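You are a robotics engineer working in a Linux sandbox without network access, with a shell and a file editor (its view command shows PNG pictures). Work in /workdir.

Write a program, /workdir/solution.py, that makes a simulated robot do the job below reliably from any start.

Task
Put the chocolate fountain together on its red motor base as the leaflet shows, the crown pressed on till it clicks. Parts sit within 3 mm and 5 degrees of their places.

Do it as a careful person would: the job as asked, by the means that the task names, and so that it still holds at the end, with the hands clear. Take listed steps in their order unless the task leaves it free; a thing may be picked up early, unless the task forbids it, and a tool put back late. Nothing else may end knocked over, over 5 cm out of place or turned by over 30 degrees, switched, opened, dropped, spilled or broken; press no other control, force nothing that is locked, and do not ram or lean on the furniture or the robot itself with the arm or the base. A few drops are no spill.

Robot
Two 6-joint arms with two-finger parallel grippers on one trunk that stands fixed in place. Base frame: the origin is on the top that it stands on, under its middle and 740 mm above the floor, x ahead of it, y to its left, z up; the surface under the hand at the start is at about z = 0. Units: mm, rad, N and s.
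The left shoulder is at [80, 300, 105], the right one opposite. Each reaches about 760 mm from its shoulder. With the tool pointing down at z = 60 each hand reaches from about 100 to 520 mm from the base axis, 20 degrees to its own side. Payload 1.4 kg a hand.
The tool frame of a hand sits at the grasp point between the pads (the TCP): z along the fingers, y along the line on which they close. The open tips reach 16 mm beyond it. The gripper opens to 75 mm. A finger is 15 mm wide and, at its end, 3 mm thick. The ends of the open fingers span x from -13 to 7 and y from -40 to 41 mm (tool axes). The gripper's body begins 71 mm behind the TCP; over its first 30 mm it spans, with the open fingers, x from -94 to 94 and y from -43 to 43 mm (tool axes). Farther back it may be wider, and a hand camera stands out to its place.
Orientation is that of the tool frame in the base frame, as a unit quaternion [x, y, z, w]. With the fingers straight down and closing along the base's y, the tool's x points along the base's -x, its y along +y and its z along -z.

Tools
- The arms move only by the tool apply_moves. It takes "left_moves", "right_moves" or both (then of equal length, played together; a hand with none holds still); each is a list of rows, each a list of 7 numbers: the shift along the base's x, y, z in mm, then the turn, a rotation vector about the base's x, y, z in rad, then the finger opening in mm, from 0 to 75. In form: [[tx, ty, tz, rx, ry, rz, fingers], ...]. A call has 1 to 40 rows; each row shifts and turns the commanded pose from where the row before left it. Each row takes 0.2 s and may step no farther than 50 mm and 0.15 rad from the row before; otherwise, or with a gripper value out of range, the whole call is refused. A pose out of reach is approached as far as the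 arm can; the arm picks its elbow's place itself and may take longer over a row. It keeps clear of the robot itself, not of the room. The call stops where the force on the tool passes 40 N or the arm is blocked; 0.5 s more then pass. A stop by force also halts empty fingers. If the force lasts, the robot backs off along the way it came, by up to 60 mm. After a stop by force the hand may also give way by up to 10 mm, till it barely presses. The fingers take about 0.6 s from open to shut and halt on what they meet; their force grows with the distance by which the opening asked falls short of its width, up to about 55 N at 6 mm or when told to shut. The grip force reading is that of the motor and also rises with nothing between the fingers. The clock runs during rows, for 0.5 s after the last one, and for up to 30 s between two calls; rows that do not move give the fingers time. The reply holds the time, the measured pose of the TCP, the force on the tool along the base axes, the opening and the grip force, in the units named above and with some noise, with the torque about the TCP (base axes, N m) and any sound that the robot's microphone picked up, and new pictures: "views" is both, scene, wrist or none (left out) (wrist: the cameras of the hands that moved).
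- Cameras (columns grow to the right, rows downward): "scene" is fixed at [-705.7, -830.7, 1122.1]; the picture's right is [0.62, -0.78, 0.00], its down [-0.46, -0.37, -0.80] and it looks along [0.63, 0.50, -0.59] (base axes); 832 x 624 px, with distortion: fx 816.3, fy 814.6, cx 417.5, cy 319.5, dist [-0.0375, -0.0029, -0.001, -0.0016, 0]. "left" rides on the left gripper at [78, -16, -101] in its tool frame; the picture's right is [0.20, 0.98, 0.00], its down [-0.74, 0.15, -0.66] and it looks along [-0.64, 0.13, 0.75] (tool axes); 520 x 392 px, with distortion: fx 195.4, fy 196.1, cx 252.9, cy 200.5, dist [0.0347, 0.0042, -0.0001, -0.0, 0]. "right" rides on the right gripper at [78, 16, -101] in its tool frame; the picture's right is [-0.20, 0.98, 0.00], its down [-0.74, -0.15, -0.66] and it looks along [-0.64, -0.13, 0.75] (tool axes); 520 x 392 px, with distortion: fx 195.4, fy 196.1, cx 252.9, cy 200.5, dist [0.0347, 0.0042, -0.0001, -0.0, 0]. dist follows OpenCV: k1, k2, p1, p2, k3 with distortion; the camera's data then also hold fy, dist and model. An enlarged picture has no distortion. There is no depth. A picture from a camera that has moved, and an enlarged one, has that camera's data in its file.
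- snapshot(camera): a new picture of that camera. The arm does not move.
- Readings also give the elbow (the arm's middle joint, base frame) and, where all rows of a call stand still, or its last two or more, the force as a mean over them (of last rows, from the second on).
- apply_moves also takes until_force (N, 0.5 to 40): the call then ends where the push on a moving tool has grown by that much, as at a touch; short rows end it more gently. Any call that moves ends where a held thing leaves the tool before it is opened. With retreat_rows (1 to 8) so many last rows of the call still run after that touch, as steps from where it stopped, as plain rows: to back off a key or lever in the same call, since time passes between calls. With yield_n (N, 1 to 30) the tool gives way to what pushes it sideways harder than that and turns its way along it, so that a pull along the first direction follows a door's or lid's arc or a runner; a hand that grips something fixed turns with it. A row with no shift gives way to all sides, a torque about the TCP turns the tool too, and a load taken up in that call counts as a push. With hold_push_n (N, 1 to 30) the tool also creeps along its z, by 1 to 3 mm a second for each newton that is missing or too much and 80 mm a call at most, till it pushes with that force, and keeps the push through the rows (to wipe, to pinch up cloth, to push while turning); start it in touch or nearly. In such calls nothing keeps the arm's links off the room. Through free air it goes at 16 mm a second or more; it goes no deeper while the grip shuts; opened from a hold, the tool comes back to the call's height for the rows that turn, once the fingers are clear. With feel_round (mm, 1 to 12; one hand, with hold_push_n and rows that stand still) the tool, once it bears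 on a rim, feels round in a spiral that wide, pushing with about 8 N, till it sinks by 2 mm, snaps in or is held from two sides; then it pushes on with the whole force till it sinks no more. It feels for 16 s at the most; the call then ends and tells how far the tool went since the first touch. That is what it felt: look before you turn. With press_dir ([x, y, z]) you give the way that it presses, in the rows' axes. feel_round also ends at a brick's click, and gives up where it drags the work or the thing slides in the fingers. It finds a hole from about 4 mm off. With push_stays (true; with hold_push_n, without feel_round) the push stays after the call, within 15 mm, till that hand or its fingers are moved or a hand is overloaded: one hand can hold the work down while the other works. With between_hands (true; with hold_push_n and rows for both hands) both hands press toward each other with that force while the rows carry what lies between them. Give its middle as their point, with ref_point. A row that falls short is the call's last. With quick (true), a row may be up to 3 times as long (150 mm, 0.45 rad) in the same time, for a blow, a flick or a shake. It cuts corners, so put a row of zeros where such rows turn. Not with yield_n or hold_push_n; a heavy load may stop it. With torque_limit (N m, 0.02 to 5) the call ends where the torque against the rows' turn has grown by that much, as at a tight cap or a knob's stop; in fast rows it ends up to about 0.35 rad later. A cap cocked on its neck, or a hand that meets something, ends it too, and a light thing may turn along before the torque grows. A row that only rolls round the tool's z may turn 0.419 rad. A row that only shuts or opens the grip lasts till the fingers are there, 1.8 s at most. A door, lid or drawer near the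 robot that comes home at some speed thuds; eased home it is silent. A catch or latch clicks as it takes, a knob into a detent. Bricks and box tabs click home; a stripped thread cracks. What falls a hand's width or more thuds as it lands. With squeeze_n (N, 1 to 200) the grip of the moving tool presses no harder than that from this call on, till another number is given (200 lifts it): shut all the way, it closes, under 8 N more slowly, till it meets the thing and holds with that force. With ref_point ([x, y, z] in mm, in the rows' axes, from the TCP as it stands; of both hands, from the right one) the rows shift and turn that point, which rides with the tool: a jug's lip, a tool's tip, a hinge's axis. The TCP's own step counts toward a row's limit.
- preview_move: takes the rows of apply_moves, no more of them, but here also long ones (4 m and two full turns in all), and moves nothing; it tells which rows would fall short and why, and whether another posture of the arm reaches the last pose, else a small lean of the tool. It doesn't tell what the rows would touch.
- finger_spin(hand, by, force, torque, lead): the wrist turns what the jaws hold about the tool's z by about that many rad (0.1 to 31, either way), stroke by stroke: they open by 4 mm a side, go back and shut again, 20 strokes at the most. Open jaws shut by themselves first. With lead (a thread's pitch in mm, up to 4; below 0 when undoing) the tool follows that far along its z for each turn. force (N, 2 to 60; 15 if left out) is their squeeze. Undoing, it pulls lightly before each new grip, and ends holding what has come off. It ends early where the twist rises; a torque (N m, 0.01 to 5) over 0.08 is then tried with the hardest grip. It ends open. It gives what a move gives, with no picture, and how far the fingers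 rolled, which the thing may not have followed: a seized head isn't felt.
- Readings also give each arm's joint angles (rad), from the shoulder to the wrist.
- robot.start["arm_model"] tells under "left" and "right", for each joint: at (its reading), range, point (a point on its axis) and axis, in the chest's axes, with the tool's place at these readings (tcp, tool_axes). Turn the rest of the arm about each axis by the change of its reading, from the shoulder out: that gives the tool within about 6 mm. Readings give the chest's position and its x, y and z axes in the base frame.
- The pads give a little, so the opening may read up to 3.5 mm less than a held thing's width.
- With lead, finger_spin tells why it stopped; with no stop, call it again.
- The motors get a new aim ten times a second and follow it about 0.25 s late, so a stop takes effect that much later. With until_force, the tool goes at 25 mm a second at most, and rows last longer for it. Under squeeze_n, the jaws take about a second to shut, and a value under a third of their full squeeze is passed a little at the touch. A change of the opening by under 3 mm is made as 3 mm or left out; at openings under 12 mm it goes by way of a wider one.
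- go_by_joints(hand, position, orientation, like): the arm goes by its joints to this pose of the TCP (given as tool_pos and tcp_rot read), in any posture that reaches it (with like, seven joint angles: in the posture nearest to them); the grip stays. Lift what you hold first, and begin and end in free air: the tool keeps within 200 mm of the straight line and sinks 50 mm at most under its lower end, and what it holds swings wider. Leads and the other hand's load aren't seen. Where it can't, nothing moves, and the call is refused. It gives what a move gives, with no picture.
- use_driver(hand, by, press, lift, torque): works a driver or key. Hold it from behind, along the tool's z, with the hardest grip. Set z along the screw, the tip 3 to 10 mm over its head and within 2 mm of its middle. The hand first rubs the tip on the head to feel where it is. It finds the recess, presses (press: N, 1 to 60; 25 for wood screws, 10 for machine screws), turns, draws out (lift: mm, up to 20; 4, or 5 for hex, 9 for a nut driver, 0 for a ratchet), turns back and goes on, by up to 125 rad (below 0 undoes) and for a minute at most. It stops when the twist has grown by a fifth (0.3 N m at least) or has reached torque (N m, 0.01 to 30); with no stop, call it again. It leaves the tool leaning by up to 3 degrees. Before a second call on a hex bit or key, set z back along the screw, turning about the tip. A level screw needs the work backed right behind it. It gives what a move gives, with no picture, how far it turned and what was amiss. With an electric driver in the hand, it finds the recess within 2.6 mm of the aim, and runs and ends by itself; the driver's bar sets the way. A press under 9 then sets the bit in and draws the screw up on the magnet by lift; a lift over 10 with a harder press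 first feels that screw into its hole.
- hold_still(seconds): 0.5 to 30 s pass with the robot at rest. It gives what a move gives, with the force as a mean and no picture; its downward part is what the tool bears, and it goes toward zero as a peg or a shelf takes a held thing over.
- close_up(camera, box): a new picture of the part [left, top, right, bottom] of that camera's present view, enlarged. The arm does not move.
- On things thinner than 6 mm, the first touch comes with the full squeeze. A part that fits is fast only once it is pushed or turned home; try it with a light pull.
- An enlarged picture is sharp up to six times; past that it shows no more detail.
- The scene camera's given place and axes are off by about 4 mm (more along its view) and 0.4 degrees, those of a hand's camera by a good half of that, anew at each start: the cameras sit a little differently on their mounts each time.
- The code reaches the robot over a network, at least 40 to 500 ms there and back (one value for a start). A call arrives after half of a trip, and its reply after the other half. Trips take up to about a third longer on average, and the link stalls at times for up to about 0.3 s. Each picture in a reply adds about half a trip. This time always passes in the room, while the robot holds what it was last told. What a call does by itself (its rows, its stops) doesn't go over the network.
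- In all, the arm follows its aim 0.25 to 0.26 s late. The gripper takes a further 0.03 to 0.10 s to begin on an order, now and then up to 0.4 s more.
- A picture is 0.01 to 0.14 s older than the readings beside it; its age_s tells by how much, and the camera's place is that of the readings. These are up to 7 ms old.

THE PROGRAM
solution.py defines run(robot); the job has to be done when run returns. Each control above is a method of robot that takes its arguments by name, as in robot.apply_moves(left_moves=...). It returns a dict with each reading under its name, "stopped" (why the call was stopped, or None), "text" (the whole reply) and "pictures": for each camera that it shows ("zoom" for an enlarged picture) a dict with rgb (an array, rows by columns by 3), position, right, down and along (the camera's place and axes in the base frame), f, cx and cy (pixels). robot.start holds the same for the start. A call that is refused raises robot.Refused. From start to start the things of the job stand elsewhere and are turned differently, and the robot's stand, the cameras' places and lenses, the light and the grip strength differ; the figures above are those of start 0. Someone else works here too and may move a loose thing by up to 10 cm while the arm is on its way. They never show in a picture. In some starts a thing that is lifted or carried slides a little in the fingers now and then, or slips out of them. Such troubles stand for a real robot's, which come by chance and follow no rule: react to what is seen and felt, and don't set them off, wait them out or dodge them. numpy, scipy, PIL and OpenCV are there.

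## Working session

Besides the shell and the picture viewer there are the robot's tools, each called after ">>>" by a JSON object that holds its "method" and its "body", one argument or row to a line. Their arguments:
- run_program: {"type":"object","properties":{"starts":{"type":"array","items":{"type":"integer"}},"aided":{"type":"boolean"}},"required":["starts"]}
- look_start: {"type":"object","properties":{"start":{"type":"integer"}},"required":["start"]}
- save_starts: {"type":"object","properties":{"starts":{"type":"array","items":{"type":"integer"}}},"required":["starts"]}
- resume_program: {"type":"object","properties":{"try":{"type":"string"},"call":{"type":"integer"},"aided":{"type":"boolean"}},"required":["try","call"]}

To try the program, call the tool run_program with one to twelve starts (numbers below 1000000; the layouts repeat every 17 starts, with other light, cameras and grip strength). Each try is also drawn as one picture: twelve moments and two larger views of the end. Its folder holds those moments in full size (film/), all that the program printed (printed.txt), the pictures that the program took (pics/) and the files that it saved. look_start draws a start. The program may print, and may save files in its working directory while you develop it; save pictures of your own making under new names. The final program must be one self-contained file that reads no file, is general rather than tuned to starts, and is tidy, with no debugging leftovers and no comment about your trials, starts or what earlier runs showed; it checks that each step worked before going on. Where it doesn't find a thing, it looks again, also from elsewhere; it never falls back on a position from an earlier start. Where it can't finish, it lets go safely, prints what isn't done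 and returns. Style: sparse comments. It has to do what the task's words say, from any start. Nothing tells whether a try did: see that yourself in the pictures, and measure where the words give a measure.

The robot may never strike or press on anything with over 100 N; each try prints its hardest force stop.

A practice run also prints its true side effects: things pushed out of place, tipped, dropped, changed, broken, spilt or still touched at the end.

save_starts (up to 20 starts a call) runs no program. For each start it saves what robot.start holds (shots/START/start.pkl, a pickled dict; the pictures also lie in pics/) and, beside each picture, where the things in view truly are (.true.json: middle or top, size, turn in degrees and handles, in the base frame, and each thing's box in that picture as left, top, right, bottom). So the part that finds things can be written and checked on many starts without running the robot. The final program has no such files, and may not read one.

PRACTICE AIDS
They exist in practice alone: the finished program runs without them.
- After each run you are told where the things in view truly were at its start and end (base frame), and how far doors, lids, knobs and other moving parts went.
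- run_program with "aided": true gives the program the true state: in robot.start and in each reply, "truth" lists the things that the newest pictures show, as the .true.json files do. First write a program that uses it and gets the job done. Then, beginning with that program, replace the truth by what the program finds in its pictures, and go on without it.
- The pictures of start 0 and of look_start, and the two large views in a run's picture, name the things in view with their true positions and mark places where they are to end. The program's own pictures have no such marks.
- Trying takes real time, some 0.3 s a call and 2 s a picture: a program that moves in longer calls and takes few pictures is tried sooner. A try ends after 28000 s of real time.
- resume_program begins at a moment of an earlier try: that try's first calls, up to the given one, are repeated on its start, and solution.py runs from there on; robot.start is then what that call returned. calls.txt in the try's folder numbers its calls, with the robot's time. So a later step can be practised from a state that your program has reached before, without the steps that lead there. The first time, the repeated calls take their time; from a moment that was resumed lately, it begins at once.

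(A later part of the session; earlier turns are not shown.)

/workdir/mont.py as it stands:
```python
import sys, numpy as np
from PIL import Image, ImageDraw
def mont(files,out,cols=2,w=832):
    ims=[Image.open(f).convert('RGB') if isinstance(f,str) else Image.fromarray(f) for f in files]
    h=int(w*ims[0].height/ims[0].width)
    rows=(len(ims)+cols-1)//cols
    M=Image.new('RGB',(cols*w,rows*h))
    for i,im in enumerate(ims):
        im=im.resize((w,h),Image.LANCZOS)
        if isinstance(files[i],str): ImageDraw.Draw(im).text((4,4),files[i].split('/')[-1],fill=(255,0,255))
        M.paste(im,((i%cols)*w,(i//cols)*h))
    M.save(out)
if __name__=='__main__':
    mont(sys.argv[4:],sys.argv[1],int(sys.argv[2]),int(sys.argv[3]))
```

View /workdir/pics/a.png

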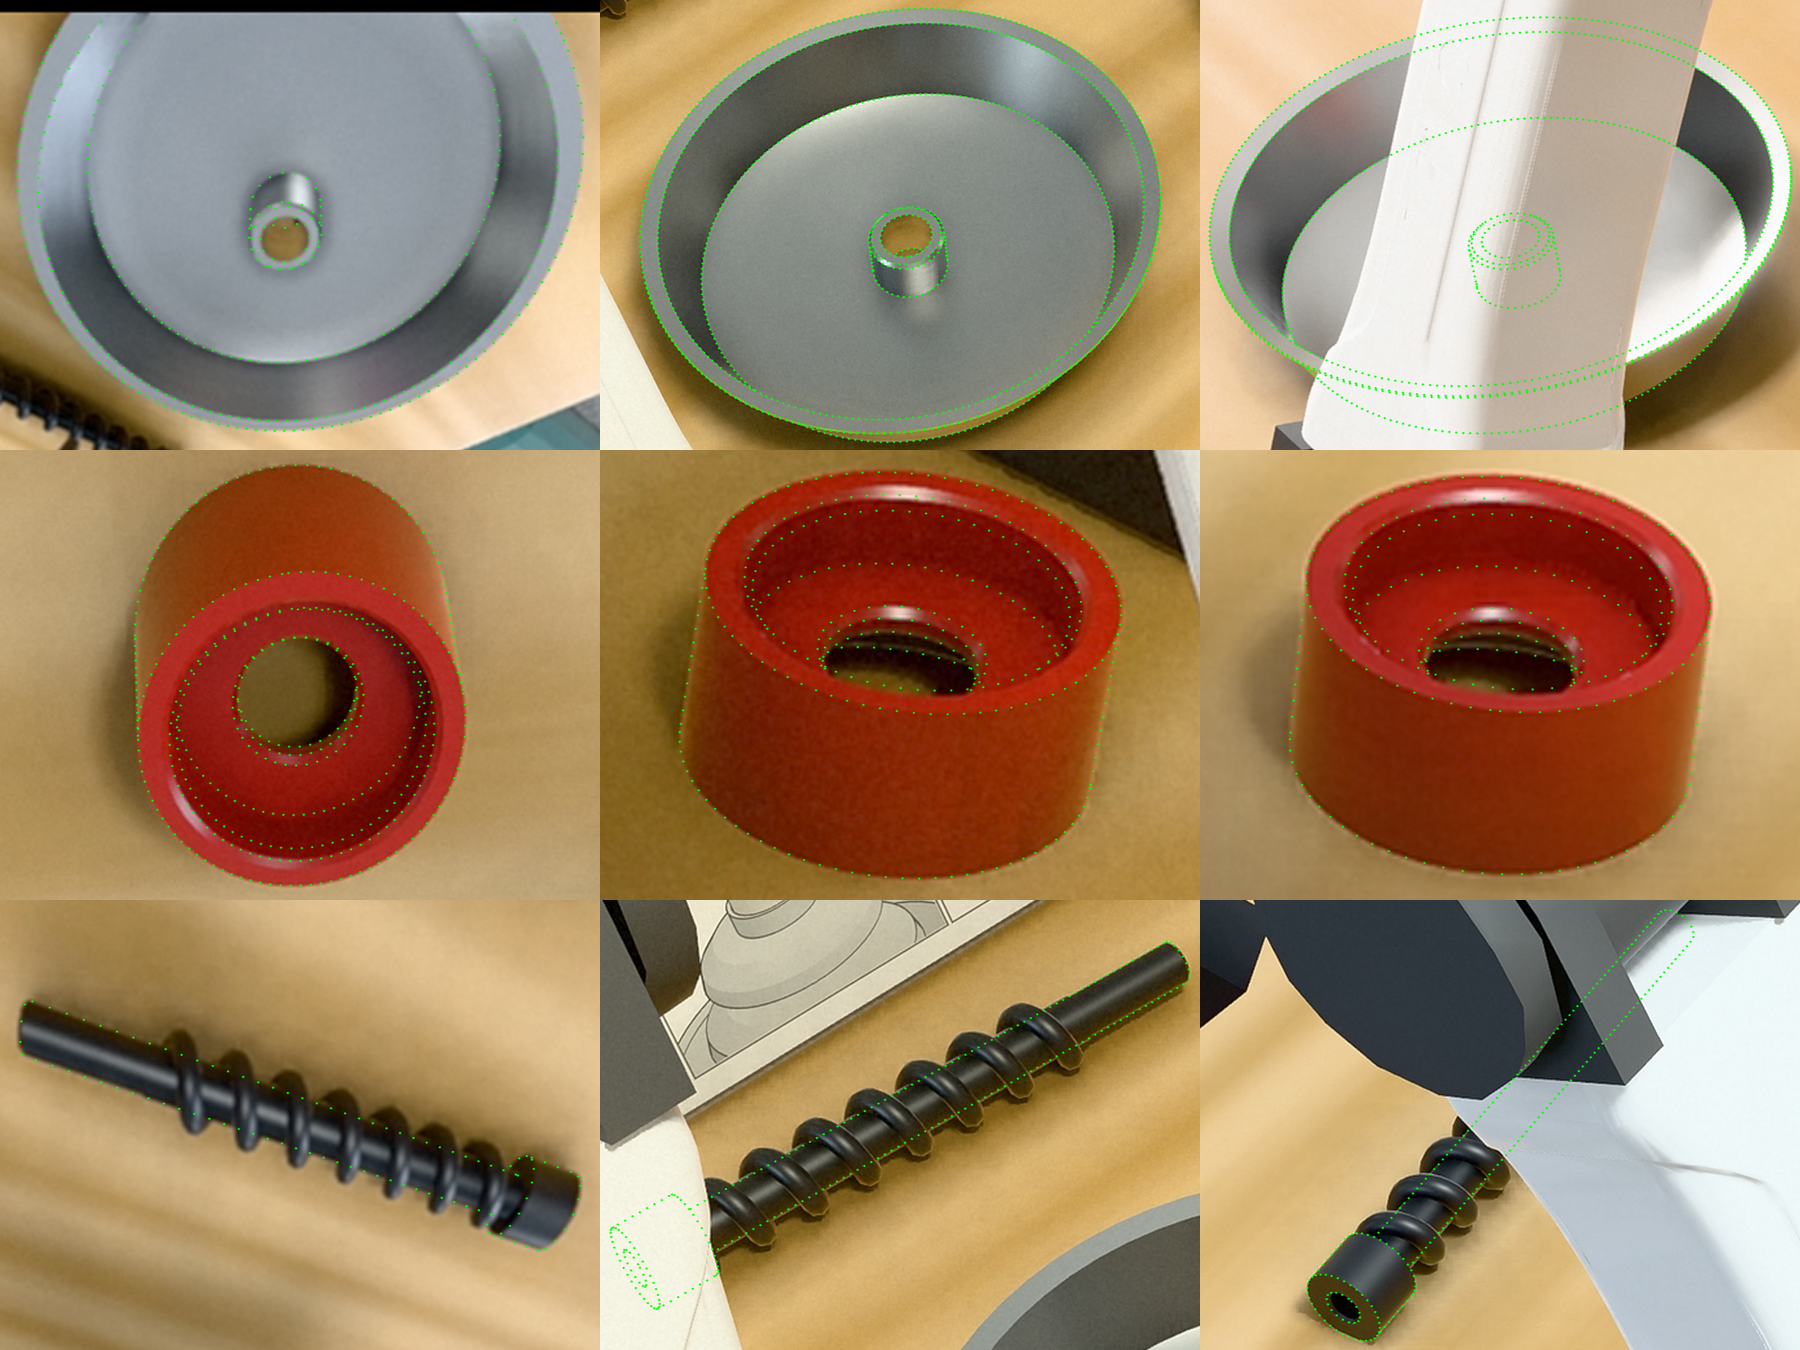

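```bash
cd /workdir; ls; wc src/* dev/*.py; cat src/a_base.py src/b_shapes.py src/c_kin.py
```

```text
dev
lay.py
mont.py
pics
runs
shots
solution.py
src
start0
   53   147  1223 src/a_base.py
  127   925  5912 src/b_shapes.py
   53   343  2443 src/c_kin.py
  170  1221  9096 src/d_vision.py
   10    57   796 dev/b2.py
   60   188  3640 dev/bundle.py
   67   175  3657 dev/exp_gather.py
   35    84  1519 dev/kin0.py
    6    12   190 dev/load.py
   16    43   682 dev/reach.py
   32    74  1931 dev/rect.py
   14    30   587 dev/t1.py
   24    77  1287 dev/util.py
    8    42   511 dev/v1.py
  675  3418 33474 total
"""Assembles the chocolate fountain: basin, tower, three tiers, auger, crown."""
import cv2
import numpy as np
from scipy.spatial import ConvexHull
from scipy.spatial.transform import Rotation

EX, EY, UP = np.eye(3)
FLIP = np.diag([-1.0, 1.0, -1.0])
RNG = np.random.default_rng(0)
norm = np.linalg.norm
rad = np.radians


class Trouble(Exception):
    """A step did not work out."""


def unit(v):
    return v / np.maximum(norm(v, axis=-1, keepdims=True), 1e-12)


def rot(w):
    w = np.asarray(w, float)
    return Rotation.from_rotvec(w.reshape(-1, 3)).as_matrix().reshape(w.shape[:-1] + (3, 3))


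def rotvec(R):
    return Rotation.from_matrix(R).as_rotvec()


def about(axis, angle):
    return rot(np.multiply.outer(angle, axis))


def apply(R, v):
    return np.einsum("...ij,...j->...i", R, v)


def swing(a, b):
    """Rotation vector of the shortest turn from direction a to direction b."""
    c = np.cross(a, b)
    return unit(c) * np.arctan2(norm(c), a @ b)


def level(v):
    return np.asarray(v, float) * [1, 1, 0]


def hand_rotation(heading, tilt):
    """Tool axes with the fingers leaning from straight down towards a heading."""
    return about(UP, heading) @ about(EY, -np.asarray(tilt)) @ FLIP


class Shape:
    """A turned part: its section as (radius, height), anticlockwise; a third entry marks a crisp edge."""

    def __init__(self, *section, bare=None):
        self.rz = np.array([v[:2] for v in section], float)
        self.crisp = np.array([len(v) > 2 for v in section])
        self.step = np.roll(self.rz, -1, 0) - self.rz
        self.normal = unit(self.step[:, ::-1] * [1, -1])
        self.radius, self.height = self.rz.max(0)

    def contour(self, rho, h, spacing):
        """Points, tangents and outward directions of the edges seen from (rho, 0, h)."""
        rows = []
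        for i, (r, z) in enumerate(self.rz):
            before, after = self.normal[i - 1], self.normal[i]
            if r > 0:
                n = max(int(2 * np.pi * r / spacing), 12)
                phi = (np.arange(n) + 0.5) * 2 * np.pi / n
                f0, f1 = (m[0] * (rho * np.cos(phi) - r) + m[1] * (h - z) > 0 for m in (before, after))
                phi = phi[(f0 != f1) | (f0 & self.crisp[i])]
                rows.append(np.broadcast_arrays(r, z, phi, 0, 1, 0, *unit(before + after)))
            length = norm(self.step[i])
            if after[0] > 0.05 and length > 3:
                cos = (r - after[1] * (h - z) / after[0]) / rho
                if abs(cos) < 0.97:
                    n = max(int(length / spacing), 1)
                    rr, zz = (self.rz[i] + np.outer((np.arange(n) + 0.5) / n, self.step[i])).T
                    dr, dz = self.step[i] / length
                    for phi in (np.arccos(cos), -np.arccos(cos)):
                        rows.append(np.broadcast_arrays(rr, zz, phi, dr, 0, dz, *after))
        r, z, phi, tr, tp, tz, nr, nz = np.hstack([np.array(row, float) for row in rows])
        c, s = np.cos(phi), np.sin(phi)
        return (np.c_[r * c, r * s, z], np.c_[tr * c - tp * s, tr * s + tp * c, tz], np.c_[nr * c, nr * s, nz])

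    def blocks(self, X, D):
        """Which of the sight lines X + t D (0 < t < 1) meet the part."""
        (nr, nz), c = self.normal.T, (self.normal * self.rz).sum(1)
        dd, xd, xx = ((a[:, :2] * b[:, :2]).sum(1)[:, None] for a, b in ((D, D), (X, D), (X, X)))
        u, v = c - nz * X[:, 2:], -nz * D[:, 2:]
        A, B, C = nr ** 2 * dd - v * v, nr ** 2 * xd - u * v, nr ** 2 * xx - u * u
        root = np.sqrt(np.maximum(B * B - A * C, 0))
        hit = np.zeros(len(X), bool)
        for t in (-B + root, -B - root):
            t = t / np.where(np.abs(A) < 1e-9, 1e-9, A)
            r = np.sqrt(np.maximum(dd * t * t + 2 * xd * t + xx, 0)) - self.rz[:, 0]
            z = X[:, 2:] + t * D[:, 2:] - self.rz[:, 1]
            s = (r * self.step[:, 0] + z * self.step[:, 1]) / (self.step ** 2).sum(1)
            hit |= ((t > 0) & (t < 1) & (s >= 0) & (s <= 1) & (np.abs(r * nr + z * nz) < 0.02)).any(1)
        return hit


def tier_shape(bore, *dome):
    return Shape(*dome, (bore + 2.3, 21, 1), (bore + 2.3, 33, 1), (bore, 33, 1), (bore, 19, 1),
                 (dome[-1][0] - 1, dome[-1][1] - 2), (dome[0][0] - 2, 0))


SHAPES = {
    "base": Shape((0, 0), (66, 0), (66, 3), (70, 3), (74, 10), (66, 62), (62, 66), (8, 66, 1), (8, 86.5), (6.5, 88),
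                  (4, 88, 1), (4, 99.5), (2.5, 101), (0, 101)),
    "basin": Shape((8.7, 0, 1), (71, 0), (83, 32), (87, 33), (87, 34.5, 1), (81.5, 33, 1), (70, 3, 1), (12.8, 3, 1),
                   (12.8, 18.5), (11.3, 20), (8.7, 20, 1)),
    "tower": Shape((13.5, 0, 1), (24.5, 0, 1), (24.5, 62, 1), (22, 62), (22, 94, 1), (19.5, 94), (19.5, 124, 1),
                   (17, 124), (17, 154, 1), (13.5, 154, 1)),
    "large": tier_shape(22.7, (60, 0, 1), (58, 8), (42, 17)),
    "medium": tier_shape(20.2, (49, 0, 1), (46.5, 8), (35.5, 18)),
    "small": tier_shape(17.7, (38, 0, 1), (35.5, 8), (29, 18)),
    "auger": Shape((4.7, 0, 1), (11, 0, 1), (11, 16, 1), (6, 16), (6, 160, 1), (0, 160), (0, 14), (4.7, 14)),
    "crown": Shape((17.5, 0), (20, 0, 1), (20, 20, 1), (16, 20, 1), (16, 12), (8, 12, 1), (8, 9), (17.5, 9)),
}


class Body:
    """A part in space: the middle of its underside and the direction of its axis."""

    def __init__(self, name, foot, axis=UP):
        self.name, self.shape = name, SHAPES[name]
        self.foot, self.axis = np.array(foot, float), unit(np.array(axis, float))

    def at(self, height):
        return self.foot + height * self.axis

    @property
    def middle(self):
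        return self.at(self.shape.height / 2)

    def moved(self, R=np.eye(3), shift=0.0, pivot=0.0):
        return Body(self.name, R @ (self.foot - pivot) + pivot + shift, R @ self.axis)

    def frame(self, eye):
        side = unit(np.cross(self.axis, eye - self.foot + 1e-6))
        return np.array([np.cross(side, self.axis), side, self.axis])

    def contour(self, eye, spacing):
        F = self.frame(eye)
        rho, _, h = F @ (eye - self.foot)
        points, tangents, outward = self.shape.contour(rho, h, spacing)
        return points @ F + self.foot, tangents @ F, outward @ F

    def blocks(self, X, eye):
        F = self.frame(eye)
        return self.shape.blocks((X - self.foot) @ F.T, (eye - X) @ F.T)


class Hull:
    """A convex piece of the robot that may hide things."""

    def __init__(self, corners):
        self.planes = ConvexHull(corners).equations

    def blocks(self, X, eye):
        n, c = self.planes[:, :3], self.planes[:, 3]
        rate = (eye - X) @ n.T
        t = -(X @ n.T + c) / np.where(np.abs(rate) < 1e-9, 1e-9, rate)
        return np.where(rate < 0, t, 0).max(1, initial=0) < np.where(rate >= 0, t, 1).min(1, initial=1)


class Balls:
    def __init__(self, centres, radii):
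        self.centres, self.radii = centres, radii

    def blocks(self, X, eye):
        d = X - eye
        c = self.centres - eye
        t = np.clip(d @ c.T / (d * d).sum(1)[:, None], 0, 1)
        return ((c * c).sum(1) - 2 * t * (d @ c.T) + t * t * (d * d).sum(1)[:, None] < self.radii ** 2).any(1)


class Chain:
    """Kinematics of one arm; angles count from upper arm upright, forearm ahead, fingers down."""
    UPPER = np.array([0, 0, 264.0])
    FORE = np.array([245.0, 0, 60])
    WRIST = np.array([0, 0, -74.0])
    TOOL = np.array([44.0, 0, 166.3])
    SHOULDER = np.array([20.0, 0, 105])
    ZERO = np.array([0, 0, 1, 1, 1, 0]) * np.pi / 2
    USED = [0, 1, 3, 4, 5, 6]

    def __init__(self, model):
        self.foot = level(model["point"][0])
        s = np.sign(model["axis"][0][2])
        self.sign = np.array([s, 1, 1, 1, -s, -s])
        ends = np.array([self.angles(e) for e in np.array(model["range"]).T])
        self.low, self.high = ends.min(0), ends.max(0)

    def angles(self, reading):
        return self.sign * (np.asarray(reading)[self.USED] - self.ZERO)

    def links(self, q):
        """Shoulder, elbow, wrist, roll centre, TCP and the tool's axes."""
        q = np.asarray(q)
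        R = about(UP, q[..., 0])
        points = [self.foot + R @ self.SHOULDER]
        for i, link in enumerate((self.UPPER, self.FORE, self.WRIST)):
            R = R @ about(EY, q[..., i + 1])
            points.append(points[-1] + R @ link)
        R = R @ about(EX, q[..., 4]) @ about(UP, q[..., 5]) @ FLIP
        return points + [points[-1] + R @ self.TOOL, R]

    def forward(self, q):
        return self.links(q)[-2:]

    def inverse(self, p, R):
        """Joint angles for TCP poses, and how far they stay from the joints' and the reach's limits."""
        w = p - R @ self.TOOL - self.foot
        yaw = np.arctan2(w[..., 1], w[..., 0])
        M = about(UP, -yaw) @ R @ FLIP
        pitch = np.arctan2(M[..., 0, 2], M[..., 2, 2])
        out = np.hypot(w[..., 0], w[..., 1])
        x = out - self.SHOULDER[0] - self.WRIST[2] * np.sin(pitch)
        z = w[..., 2] - self.SHOULDER[2] - self.WRIST[2] * np.cos(pitch)
        a, b, d = norm(self.UPPER), norm(self.FORE), np.hypot(x, z)
        bend = np.arccos(np.clip((d * d - a * a - b * b) / (2 * a * b), -1, 1))
        q2 = np.arctan2(x, z) - np.arctan2(b * np.sin(bend), a + b * np.cos(bend))
        q3 = bend - np.arctan2(self.FORE[0], self.FORE[2])
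        q = np.stack([yaw, q2, q3, pitch - q2 - q3, -np.arcsin(np.clip(M[..., 1, 2], -1, 1)),
                      np.arctan2(M[..., 1, 0], M[..., 1, 1])], -1)
        room = np.minimum(q - self.low, self.high - q).min(-1)
        return q, np.minimum.reduce([room, (bend - 0.4) / 2, (out - 60) / 200])
```

```bash
cd /workdir; cat src/d_vision.py dev/load.py dev/util.py
```

```text
class View:
    """A picture with its camera and the things that may block its sight."""
    BINS = 8

    def __init__(self, picture, blockers=()):
        self.rgb = np.asarray(picture["rgb"])
        self.eye = np.array(picture["position"], float)
        self.axes = np.array([picture[k] for k in ("right", "down", "along")], float)
        self.f = np.array([picture["f"], picture.get("fy", picture["f"])], float)
        self.centre = np.array([picture["cx"], picture["cy"]], float)
        self.dist = np.array(picture.get("dist", np.zeros(5)), float)
        self.size = np.array(self.rgb.shape[1::-1])
        self.image = (255 * (self.rgb / 255.0) ** 0.7).astype(np.float32)
        self.blockers = list(blockers)
        self.maps = {}

    def project(self, P):
        c = (P - self.eye) @ self.axes.T
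        xy = np.clip(c[..., :2] / np.maximum(c[..., 2:], 1e-6), -2, 2)
        x, y = xy[..., 0], xy[..., 1]
        k1, k2, p1, p2, k3 = self.dist
        r2 = x * x + y * y
        g = 1 + r2 * (k1 + r2 * (k2 + r2 * k3))
        uv = np.stack([x * g + 2 * p1 * x * y + p2 * (r2 + 2 * x * x), y * g + p1 * (r2 + 2 * y * y) + 2 * p2 * x * y], -1)
        return np.where(c[..., 2:] > 1, uv * self.f + self.centre, -1e4)

    def inside(self, uv, border=3):
        return ((uv > border) & (uv < self.size - 1 - border)).all(-1)

    def sees(self, P, others=()):
        seen = self.inside(self.project(P))
        for b in [*self.blockers, *others]:
            if seen.any():
                seen[seen] = ~b.blocks(P[seen], self.eye)
        return seen

    def scale(self, point):
        """Pixels per millimetre at a point."""
        return self.f[0] / max((point - self.eye) @ self.axes[2], 20)

    def sample(self, image, uv):
        flat = uv.reshape(-1, uv.shape[-2], 2).astype(np.float32)
        out = cv2.remap(image, flat[..., 0], flat[..., 1], cv2.INTER_LINEAR, borderMode=cv2.BORDER_REPLICATE)
        return out.reshape(uv.shape[:-1] + image.shape[2:])

    def edge_map(self, tolerance):
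        """For each direction, how near a pixel lies to an edge of that direction, less what is usual around it."""
        if "thin" not in self.maps:
            smooth = cv2.GaussianBlur(self.image, (0, 0), 0.8)
            gx, gy = (cv2.Sobel(smooth, -1, *d) / 8 for d in ((1, 0), (0, 1)))
            xx, xy, yy = (gx * gx).mean(2), (gx * gy).mean(2), (gy * gy).mean(2)
            angle, power = np.arctan2(2 * xy, xx - yy) / 2, np.hypot(2 * xy, xx - yy)
            grid = np.mgrid[:self.size[1], :self.size[0]][::-1].transpose(1, 2, 0)
            step = np.stack([np.cos(angle), np.sin(angle)], -1)
            ridge = power >= np.maximum(self.sample(power, grid + step), self.sample(power, grid - step))
            strength = ridge * power / (power + 16)
            self.maps["thin"] = [(strength * np.cos(angle - k * np.pi / self.BINS) ** 8).astype(np.float32)
                                 for k in range(self.BINS)]
        if tolerance not in self.maps:
            layers = []
            for thin in self.maps["thin"]:
                near = cv2.GaussianBlur(cv2.dilate(thin, np.ones((tolerance + 1,) * 2)), (0, 0), 0.4 * tolerance)
                layers.append(near - 0.7 * cv2.blur(near, (6 * tolerance + 1,) * 2))
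            self.maps[tolerance] = np.array(layers)
        return self.maps[tolerance]

    def edge_score(self, uv, normals, tolerance):
        k = np.round(np.arctan2(normals[:, 1], normals[:, 0]) * self.BINS / np.pi).astype(int) % self.BINS
        u, v = (np.clip(np.rint(uv[..., i]).astype(int), 0, self.size[i] - 1) for i in (0, 1))
        return self.edge_map(tolerance)[k, v, u] * self.inside(uv, 1)


class Outline:
    """The visible edges of some bodies in a view, and how they shift as the bodies move about a pivot."""

    def __init__(self, view, bodies, others, pivot, pitch):
        parts = [b.contour(view.eye, pitch / view.scale(b.middle)) for b in bodies]
        P, T, N = (np.vstack(a) for a in zip(*parts))
        seen = view.sees(P + 0.25 * N, [*bodies, *others])
        self.points, T = P[seen], T[seen]
        self.uv = view.project(self.points)
        slope = np.stack([(view.project(self.points + 0.01 * e) - self.uv) * 100 for e in np.eye(3)], -1)
        self.tangent = unit(apply(slope, T))
        self.normal = self.tangent[:, ::-1] * [1, -1]
        self.motion = np.concatenate([slope, np.cross((self.points - pivot)[:, None], slope)], -1)
        self.across = np.einsum("ni,nij->nj", self.normal, self.motion)

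    def edges(self, view, reach):
        """Offsets and strengths of the edges in the picture along each normal."""
        d = np.arange(-reach - 2, reach + 2.1, 0.5)
        uv = self.uv[:, None] + d[:, None] * self.normal[:, None]
        line = sum(view.sample(view.image, uv + t * self.tangent[:, None]) for t in (-1.5, 0, 1.5)) / 3
        line = cv2.GaussianBlur(line, (7, 1), 1.2)
        g = norm(line[:, 2:] - line[:, :-2], axis=2) / np.sqrt(3)
        a, b, c = g[:, :-2], g[:, 1:-1], g[:, 2:]
        offset = d[2:-2] + 0.25 * np.clip((a - c) / np.minimum(a - 2 * b + c, -1e-6), -2, 2)
        shoulder = cv2.dilate(g, np.ones((1, 9)))[:, 1:-1]
        return offset, ((b >= a) & (b > c) & (b > 0.45 * shoulder)) * b * b / (b * b + 9)


class Match:
    """Bodies fitted to a view: their twist from the guess, its information, and the share of edges found."""

    def __init__(self, guess, pivot, twist, info=None, score=0.0, count=0):
        self.guess, self.pivot, self.twist, self.info, self.score, self.count = guess, pivot, twist, info, score, count
        self.bodies = [self.carry(b) for b in guess]

    def carry(self, body):
        return body.moved(rot(self.twist[3:]), self.twist[:3], self.pivot)


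def polish(view, bodies, others, pivot, prior, twist):
    """Pulls the outline onto the nearest edges."""
    for width in (2.5, 1.5, 1.0):
        line = Outline(view, Match(bodies, pivot, twist).bodies, others, pivot + twist[:3], 3.0)
        if len(line.uv) < 12:
            return Match(bodies, pivot, twist, np.zeros((6, 6)))
        offset, strength = line.edges(view, 2 * width + 1)
        rows, step = np.arange(len(offset)), np.zeros(6)
        for _ in range(5):
            weights = strength * np.exp(-0.5 * ((offset - (line.across @ step)[:, None]) / (0.7 * width)) ** 2)
            pick = weights.argmax(1)
            weight = weights[rows, pick]
            info = line.across.T @ (weight[:, None] * line.across) * 0.5
            step = np.linalg.solve(info + prior, line.across.T @ (weight * offset[rows, pick]) * 0.5 - prior @ twist)
        twist = np.r_[twist[:3] + step[:3], rotvec(rot(step[3:]) @ rot(twist[3:]))]
    return Match(bodies, pivot, twist, info, weight.mean(), len(weight))


def fit(view, bodies, spread, others=(), pivot=None):
    """Fits bodies as one rigid thing; spread holds the doubt in their shift and their turn about the pivot."""
    pivot = bodies[0].middle if pivot is None else pivot
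    cov = np.diag(np.square(spread)) if np.ndim(spread) == 1 else spread
    prior = np.linalg.inv(cov)
    pitch = max(3.0, max(b.shape.radius * view.scale(b.middle) for b in bodies) / 9)
    line = Outline(view, bodies, others, pivot, pitch)
    if len(line.uv) < 12:
        return Match(bodies, pivot, np.zeros(6), np.zeros((6, 6)))
    extent = np.sqrt(np.einsum("ni,ij,nj->n", line.across, cov, line.across).mean())
    seeds = [np.zeros(6)]
    if extent > 1.5:
        twists = RNG.multivariate_normal(np.zeros(6), cov, 3000)
        stiffness = line.across.T @ line.across / len(line.uv)
        for tolerance in [t for t in (16, 8, 4) if t < extent / 1.5] + [2, 2]:
            uv = line.uv + (twists @ line.motion.reshape(-1, 6).T).reshape(len(twists), -1, 2)
            score = view.edge_score(uv, line.normal, tolerance).mean(1) - 0.003 * ((twists @ prior) * twists).sum(1)
            best = twists[np.argsort(-score)[:60]]
            jitter = np.linalg.inv(stiffness / (0.45 * tolerance) ** 2 + 4 * prior)
            twists = np.vstack([best, np.repeat(best, 20, 0) + RNG.multivariate_normal(np.zeros(6), jitter, 1200)])
        seeds = [best[0]]
        for t in best:
            if len(seeds) < 3 and all((t - s) @ stiffness @ (t - s) > 4 for s in seeds):
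                seeds.append(t)
        seeds.append(np.zeros(6))
    matches = [polish(view, bodies, others, pivot, prior, s) for s in seeds]
    most = max(m.count for m in matches) or 1
    best = max(matches, key=lambda m: m.score * min(1, 1.3 * m.count / most) - 0.002 * m.twist @ prior @ m.twist)
    return polish(view, bodies, others, pivot, prior, best.twist)


FINGER = np.array([(7, 0, 17), (-11, 0, 17), (7, 4, 17), (-11, 4, 17), (8, -1, -58), (8, 26, -58), (-70, -1, -58),
                   (-70, 26, -58), (8, 24, -42), (-60, 0, -35)], float)
PALM = np.array([(x, y, z) for x in (-94, 10) for y in (-46, 46) for z in (-57, -190)], float)


def hand_hulls(p, R, opening):
    fingers = [(FINGER + [0, opening / 2, 0]) * [1, s, 1] for s in (1, -1)]
    return [Hull(corners @ R.T + p) for corners in fingers + [PALM]]


import glob,os
def lib(pattern='[a-y]_*.py'):
    g={'__name__':'lib'}
    for f in sorted(glob.glob('/workdir/src/'+pattern)):
        exec(compile(open(f).read(),f,'exec'),g)
    return g
import sys,pickle,json,time
sys.path.insert(0,'/workdir');sys.path.insert(0,'/workdir/dev')
from load import lib
from mont import mont
G=lib()
globals().update({k:v for k,v in G.items() if k[:2]!='__'})
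from PIL import Image
np.set_printoptions(precision=2,suppress=True,linewidth=170)
NAMES={'fountain motor base':'base','fountain basin':'basin','fountain tower':'tower','large fountain tier':'large','medium fountain tier':'medium','small fountain tier':'small','fountain auger':'auger','fountain crown':'crown'}
def truth_bodies(T):
    out={}
    for t in T:
        if t['name'] in NAMES:
            n=NAMES[t['name']];c=np.array(t['centre'])
            if n=='auger' and t['tilt']>80:
                y=rad(t['yaw']);a=np.array([np.sin(y),-np.cos(y),0]);out[n]=Body(n,c-80*a,a)
            else: out[n]=Body(n,[c[0],c[1],t['foot_top_z'][0]])
    return out
def pose(r,s): return np.array(r[s+'_tool_pos']),Rotation.from_quat(r[s+'_tcp_rot']).as_matrix()
def draw(view,bodies,others=(),z=2,im=None,col=(0,255,0),pitch=3.):
    if im is None: im=cv2.resize(view.rgb,None,fx=z,fy=z,interpolation=cv2.INTER_CUBIC)
    L=Outline(view,bodies,others,np.zeros(3),pitch)
    for u in L.uv: cv2.circle(im,tuple(np.rint(((u+.5)*z-.5)*16).astype(int)),14,col,-1,cv2.LINE_AA,4)
    return im
```

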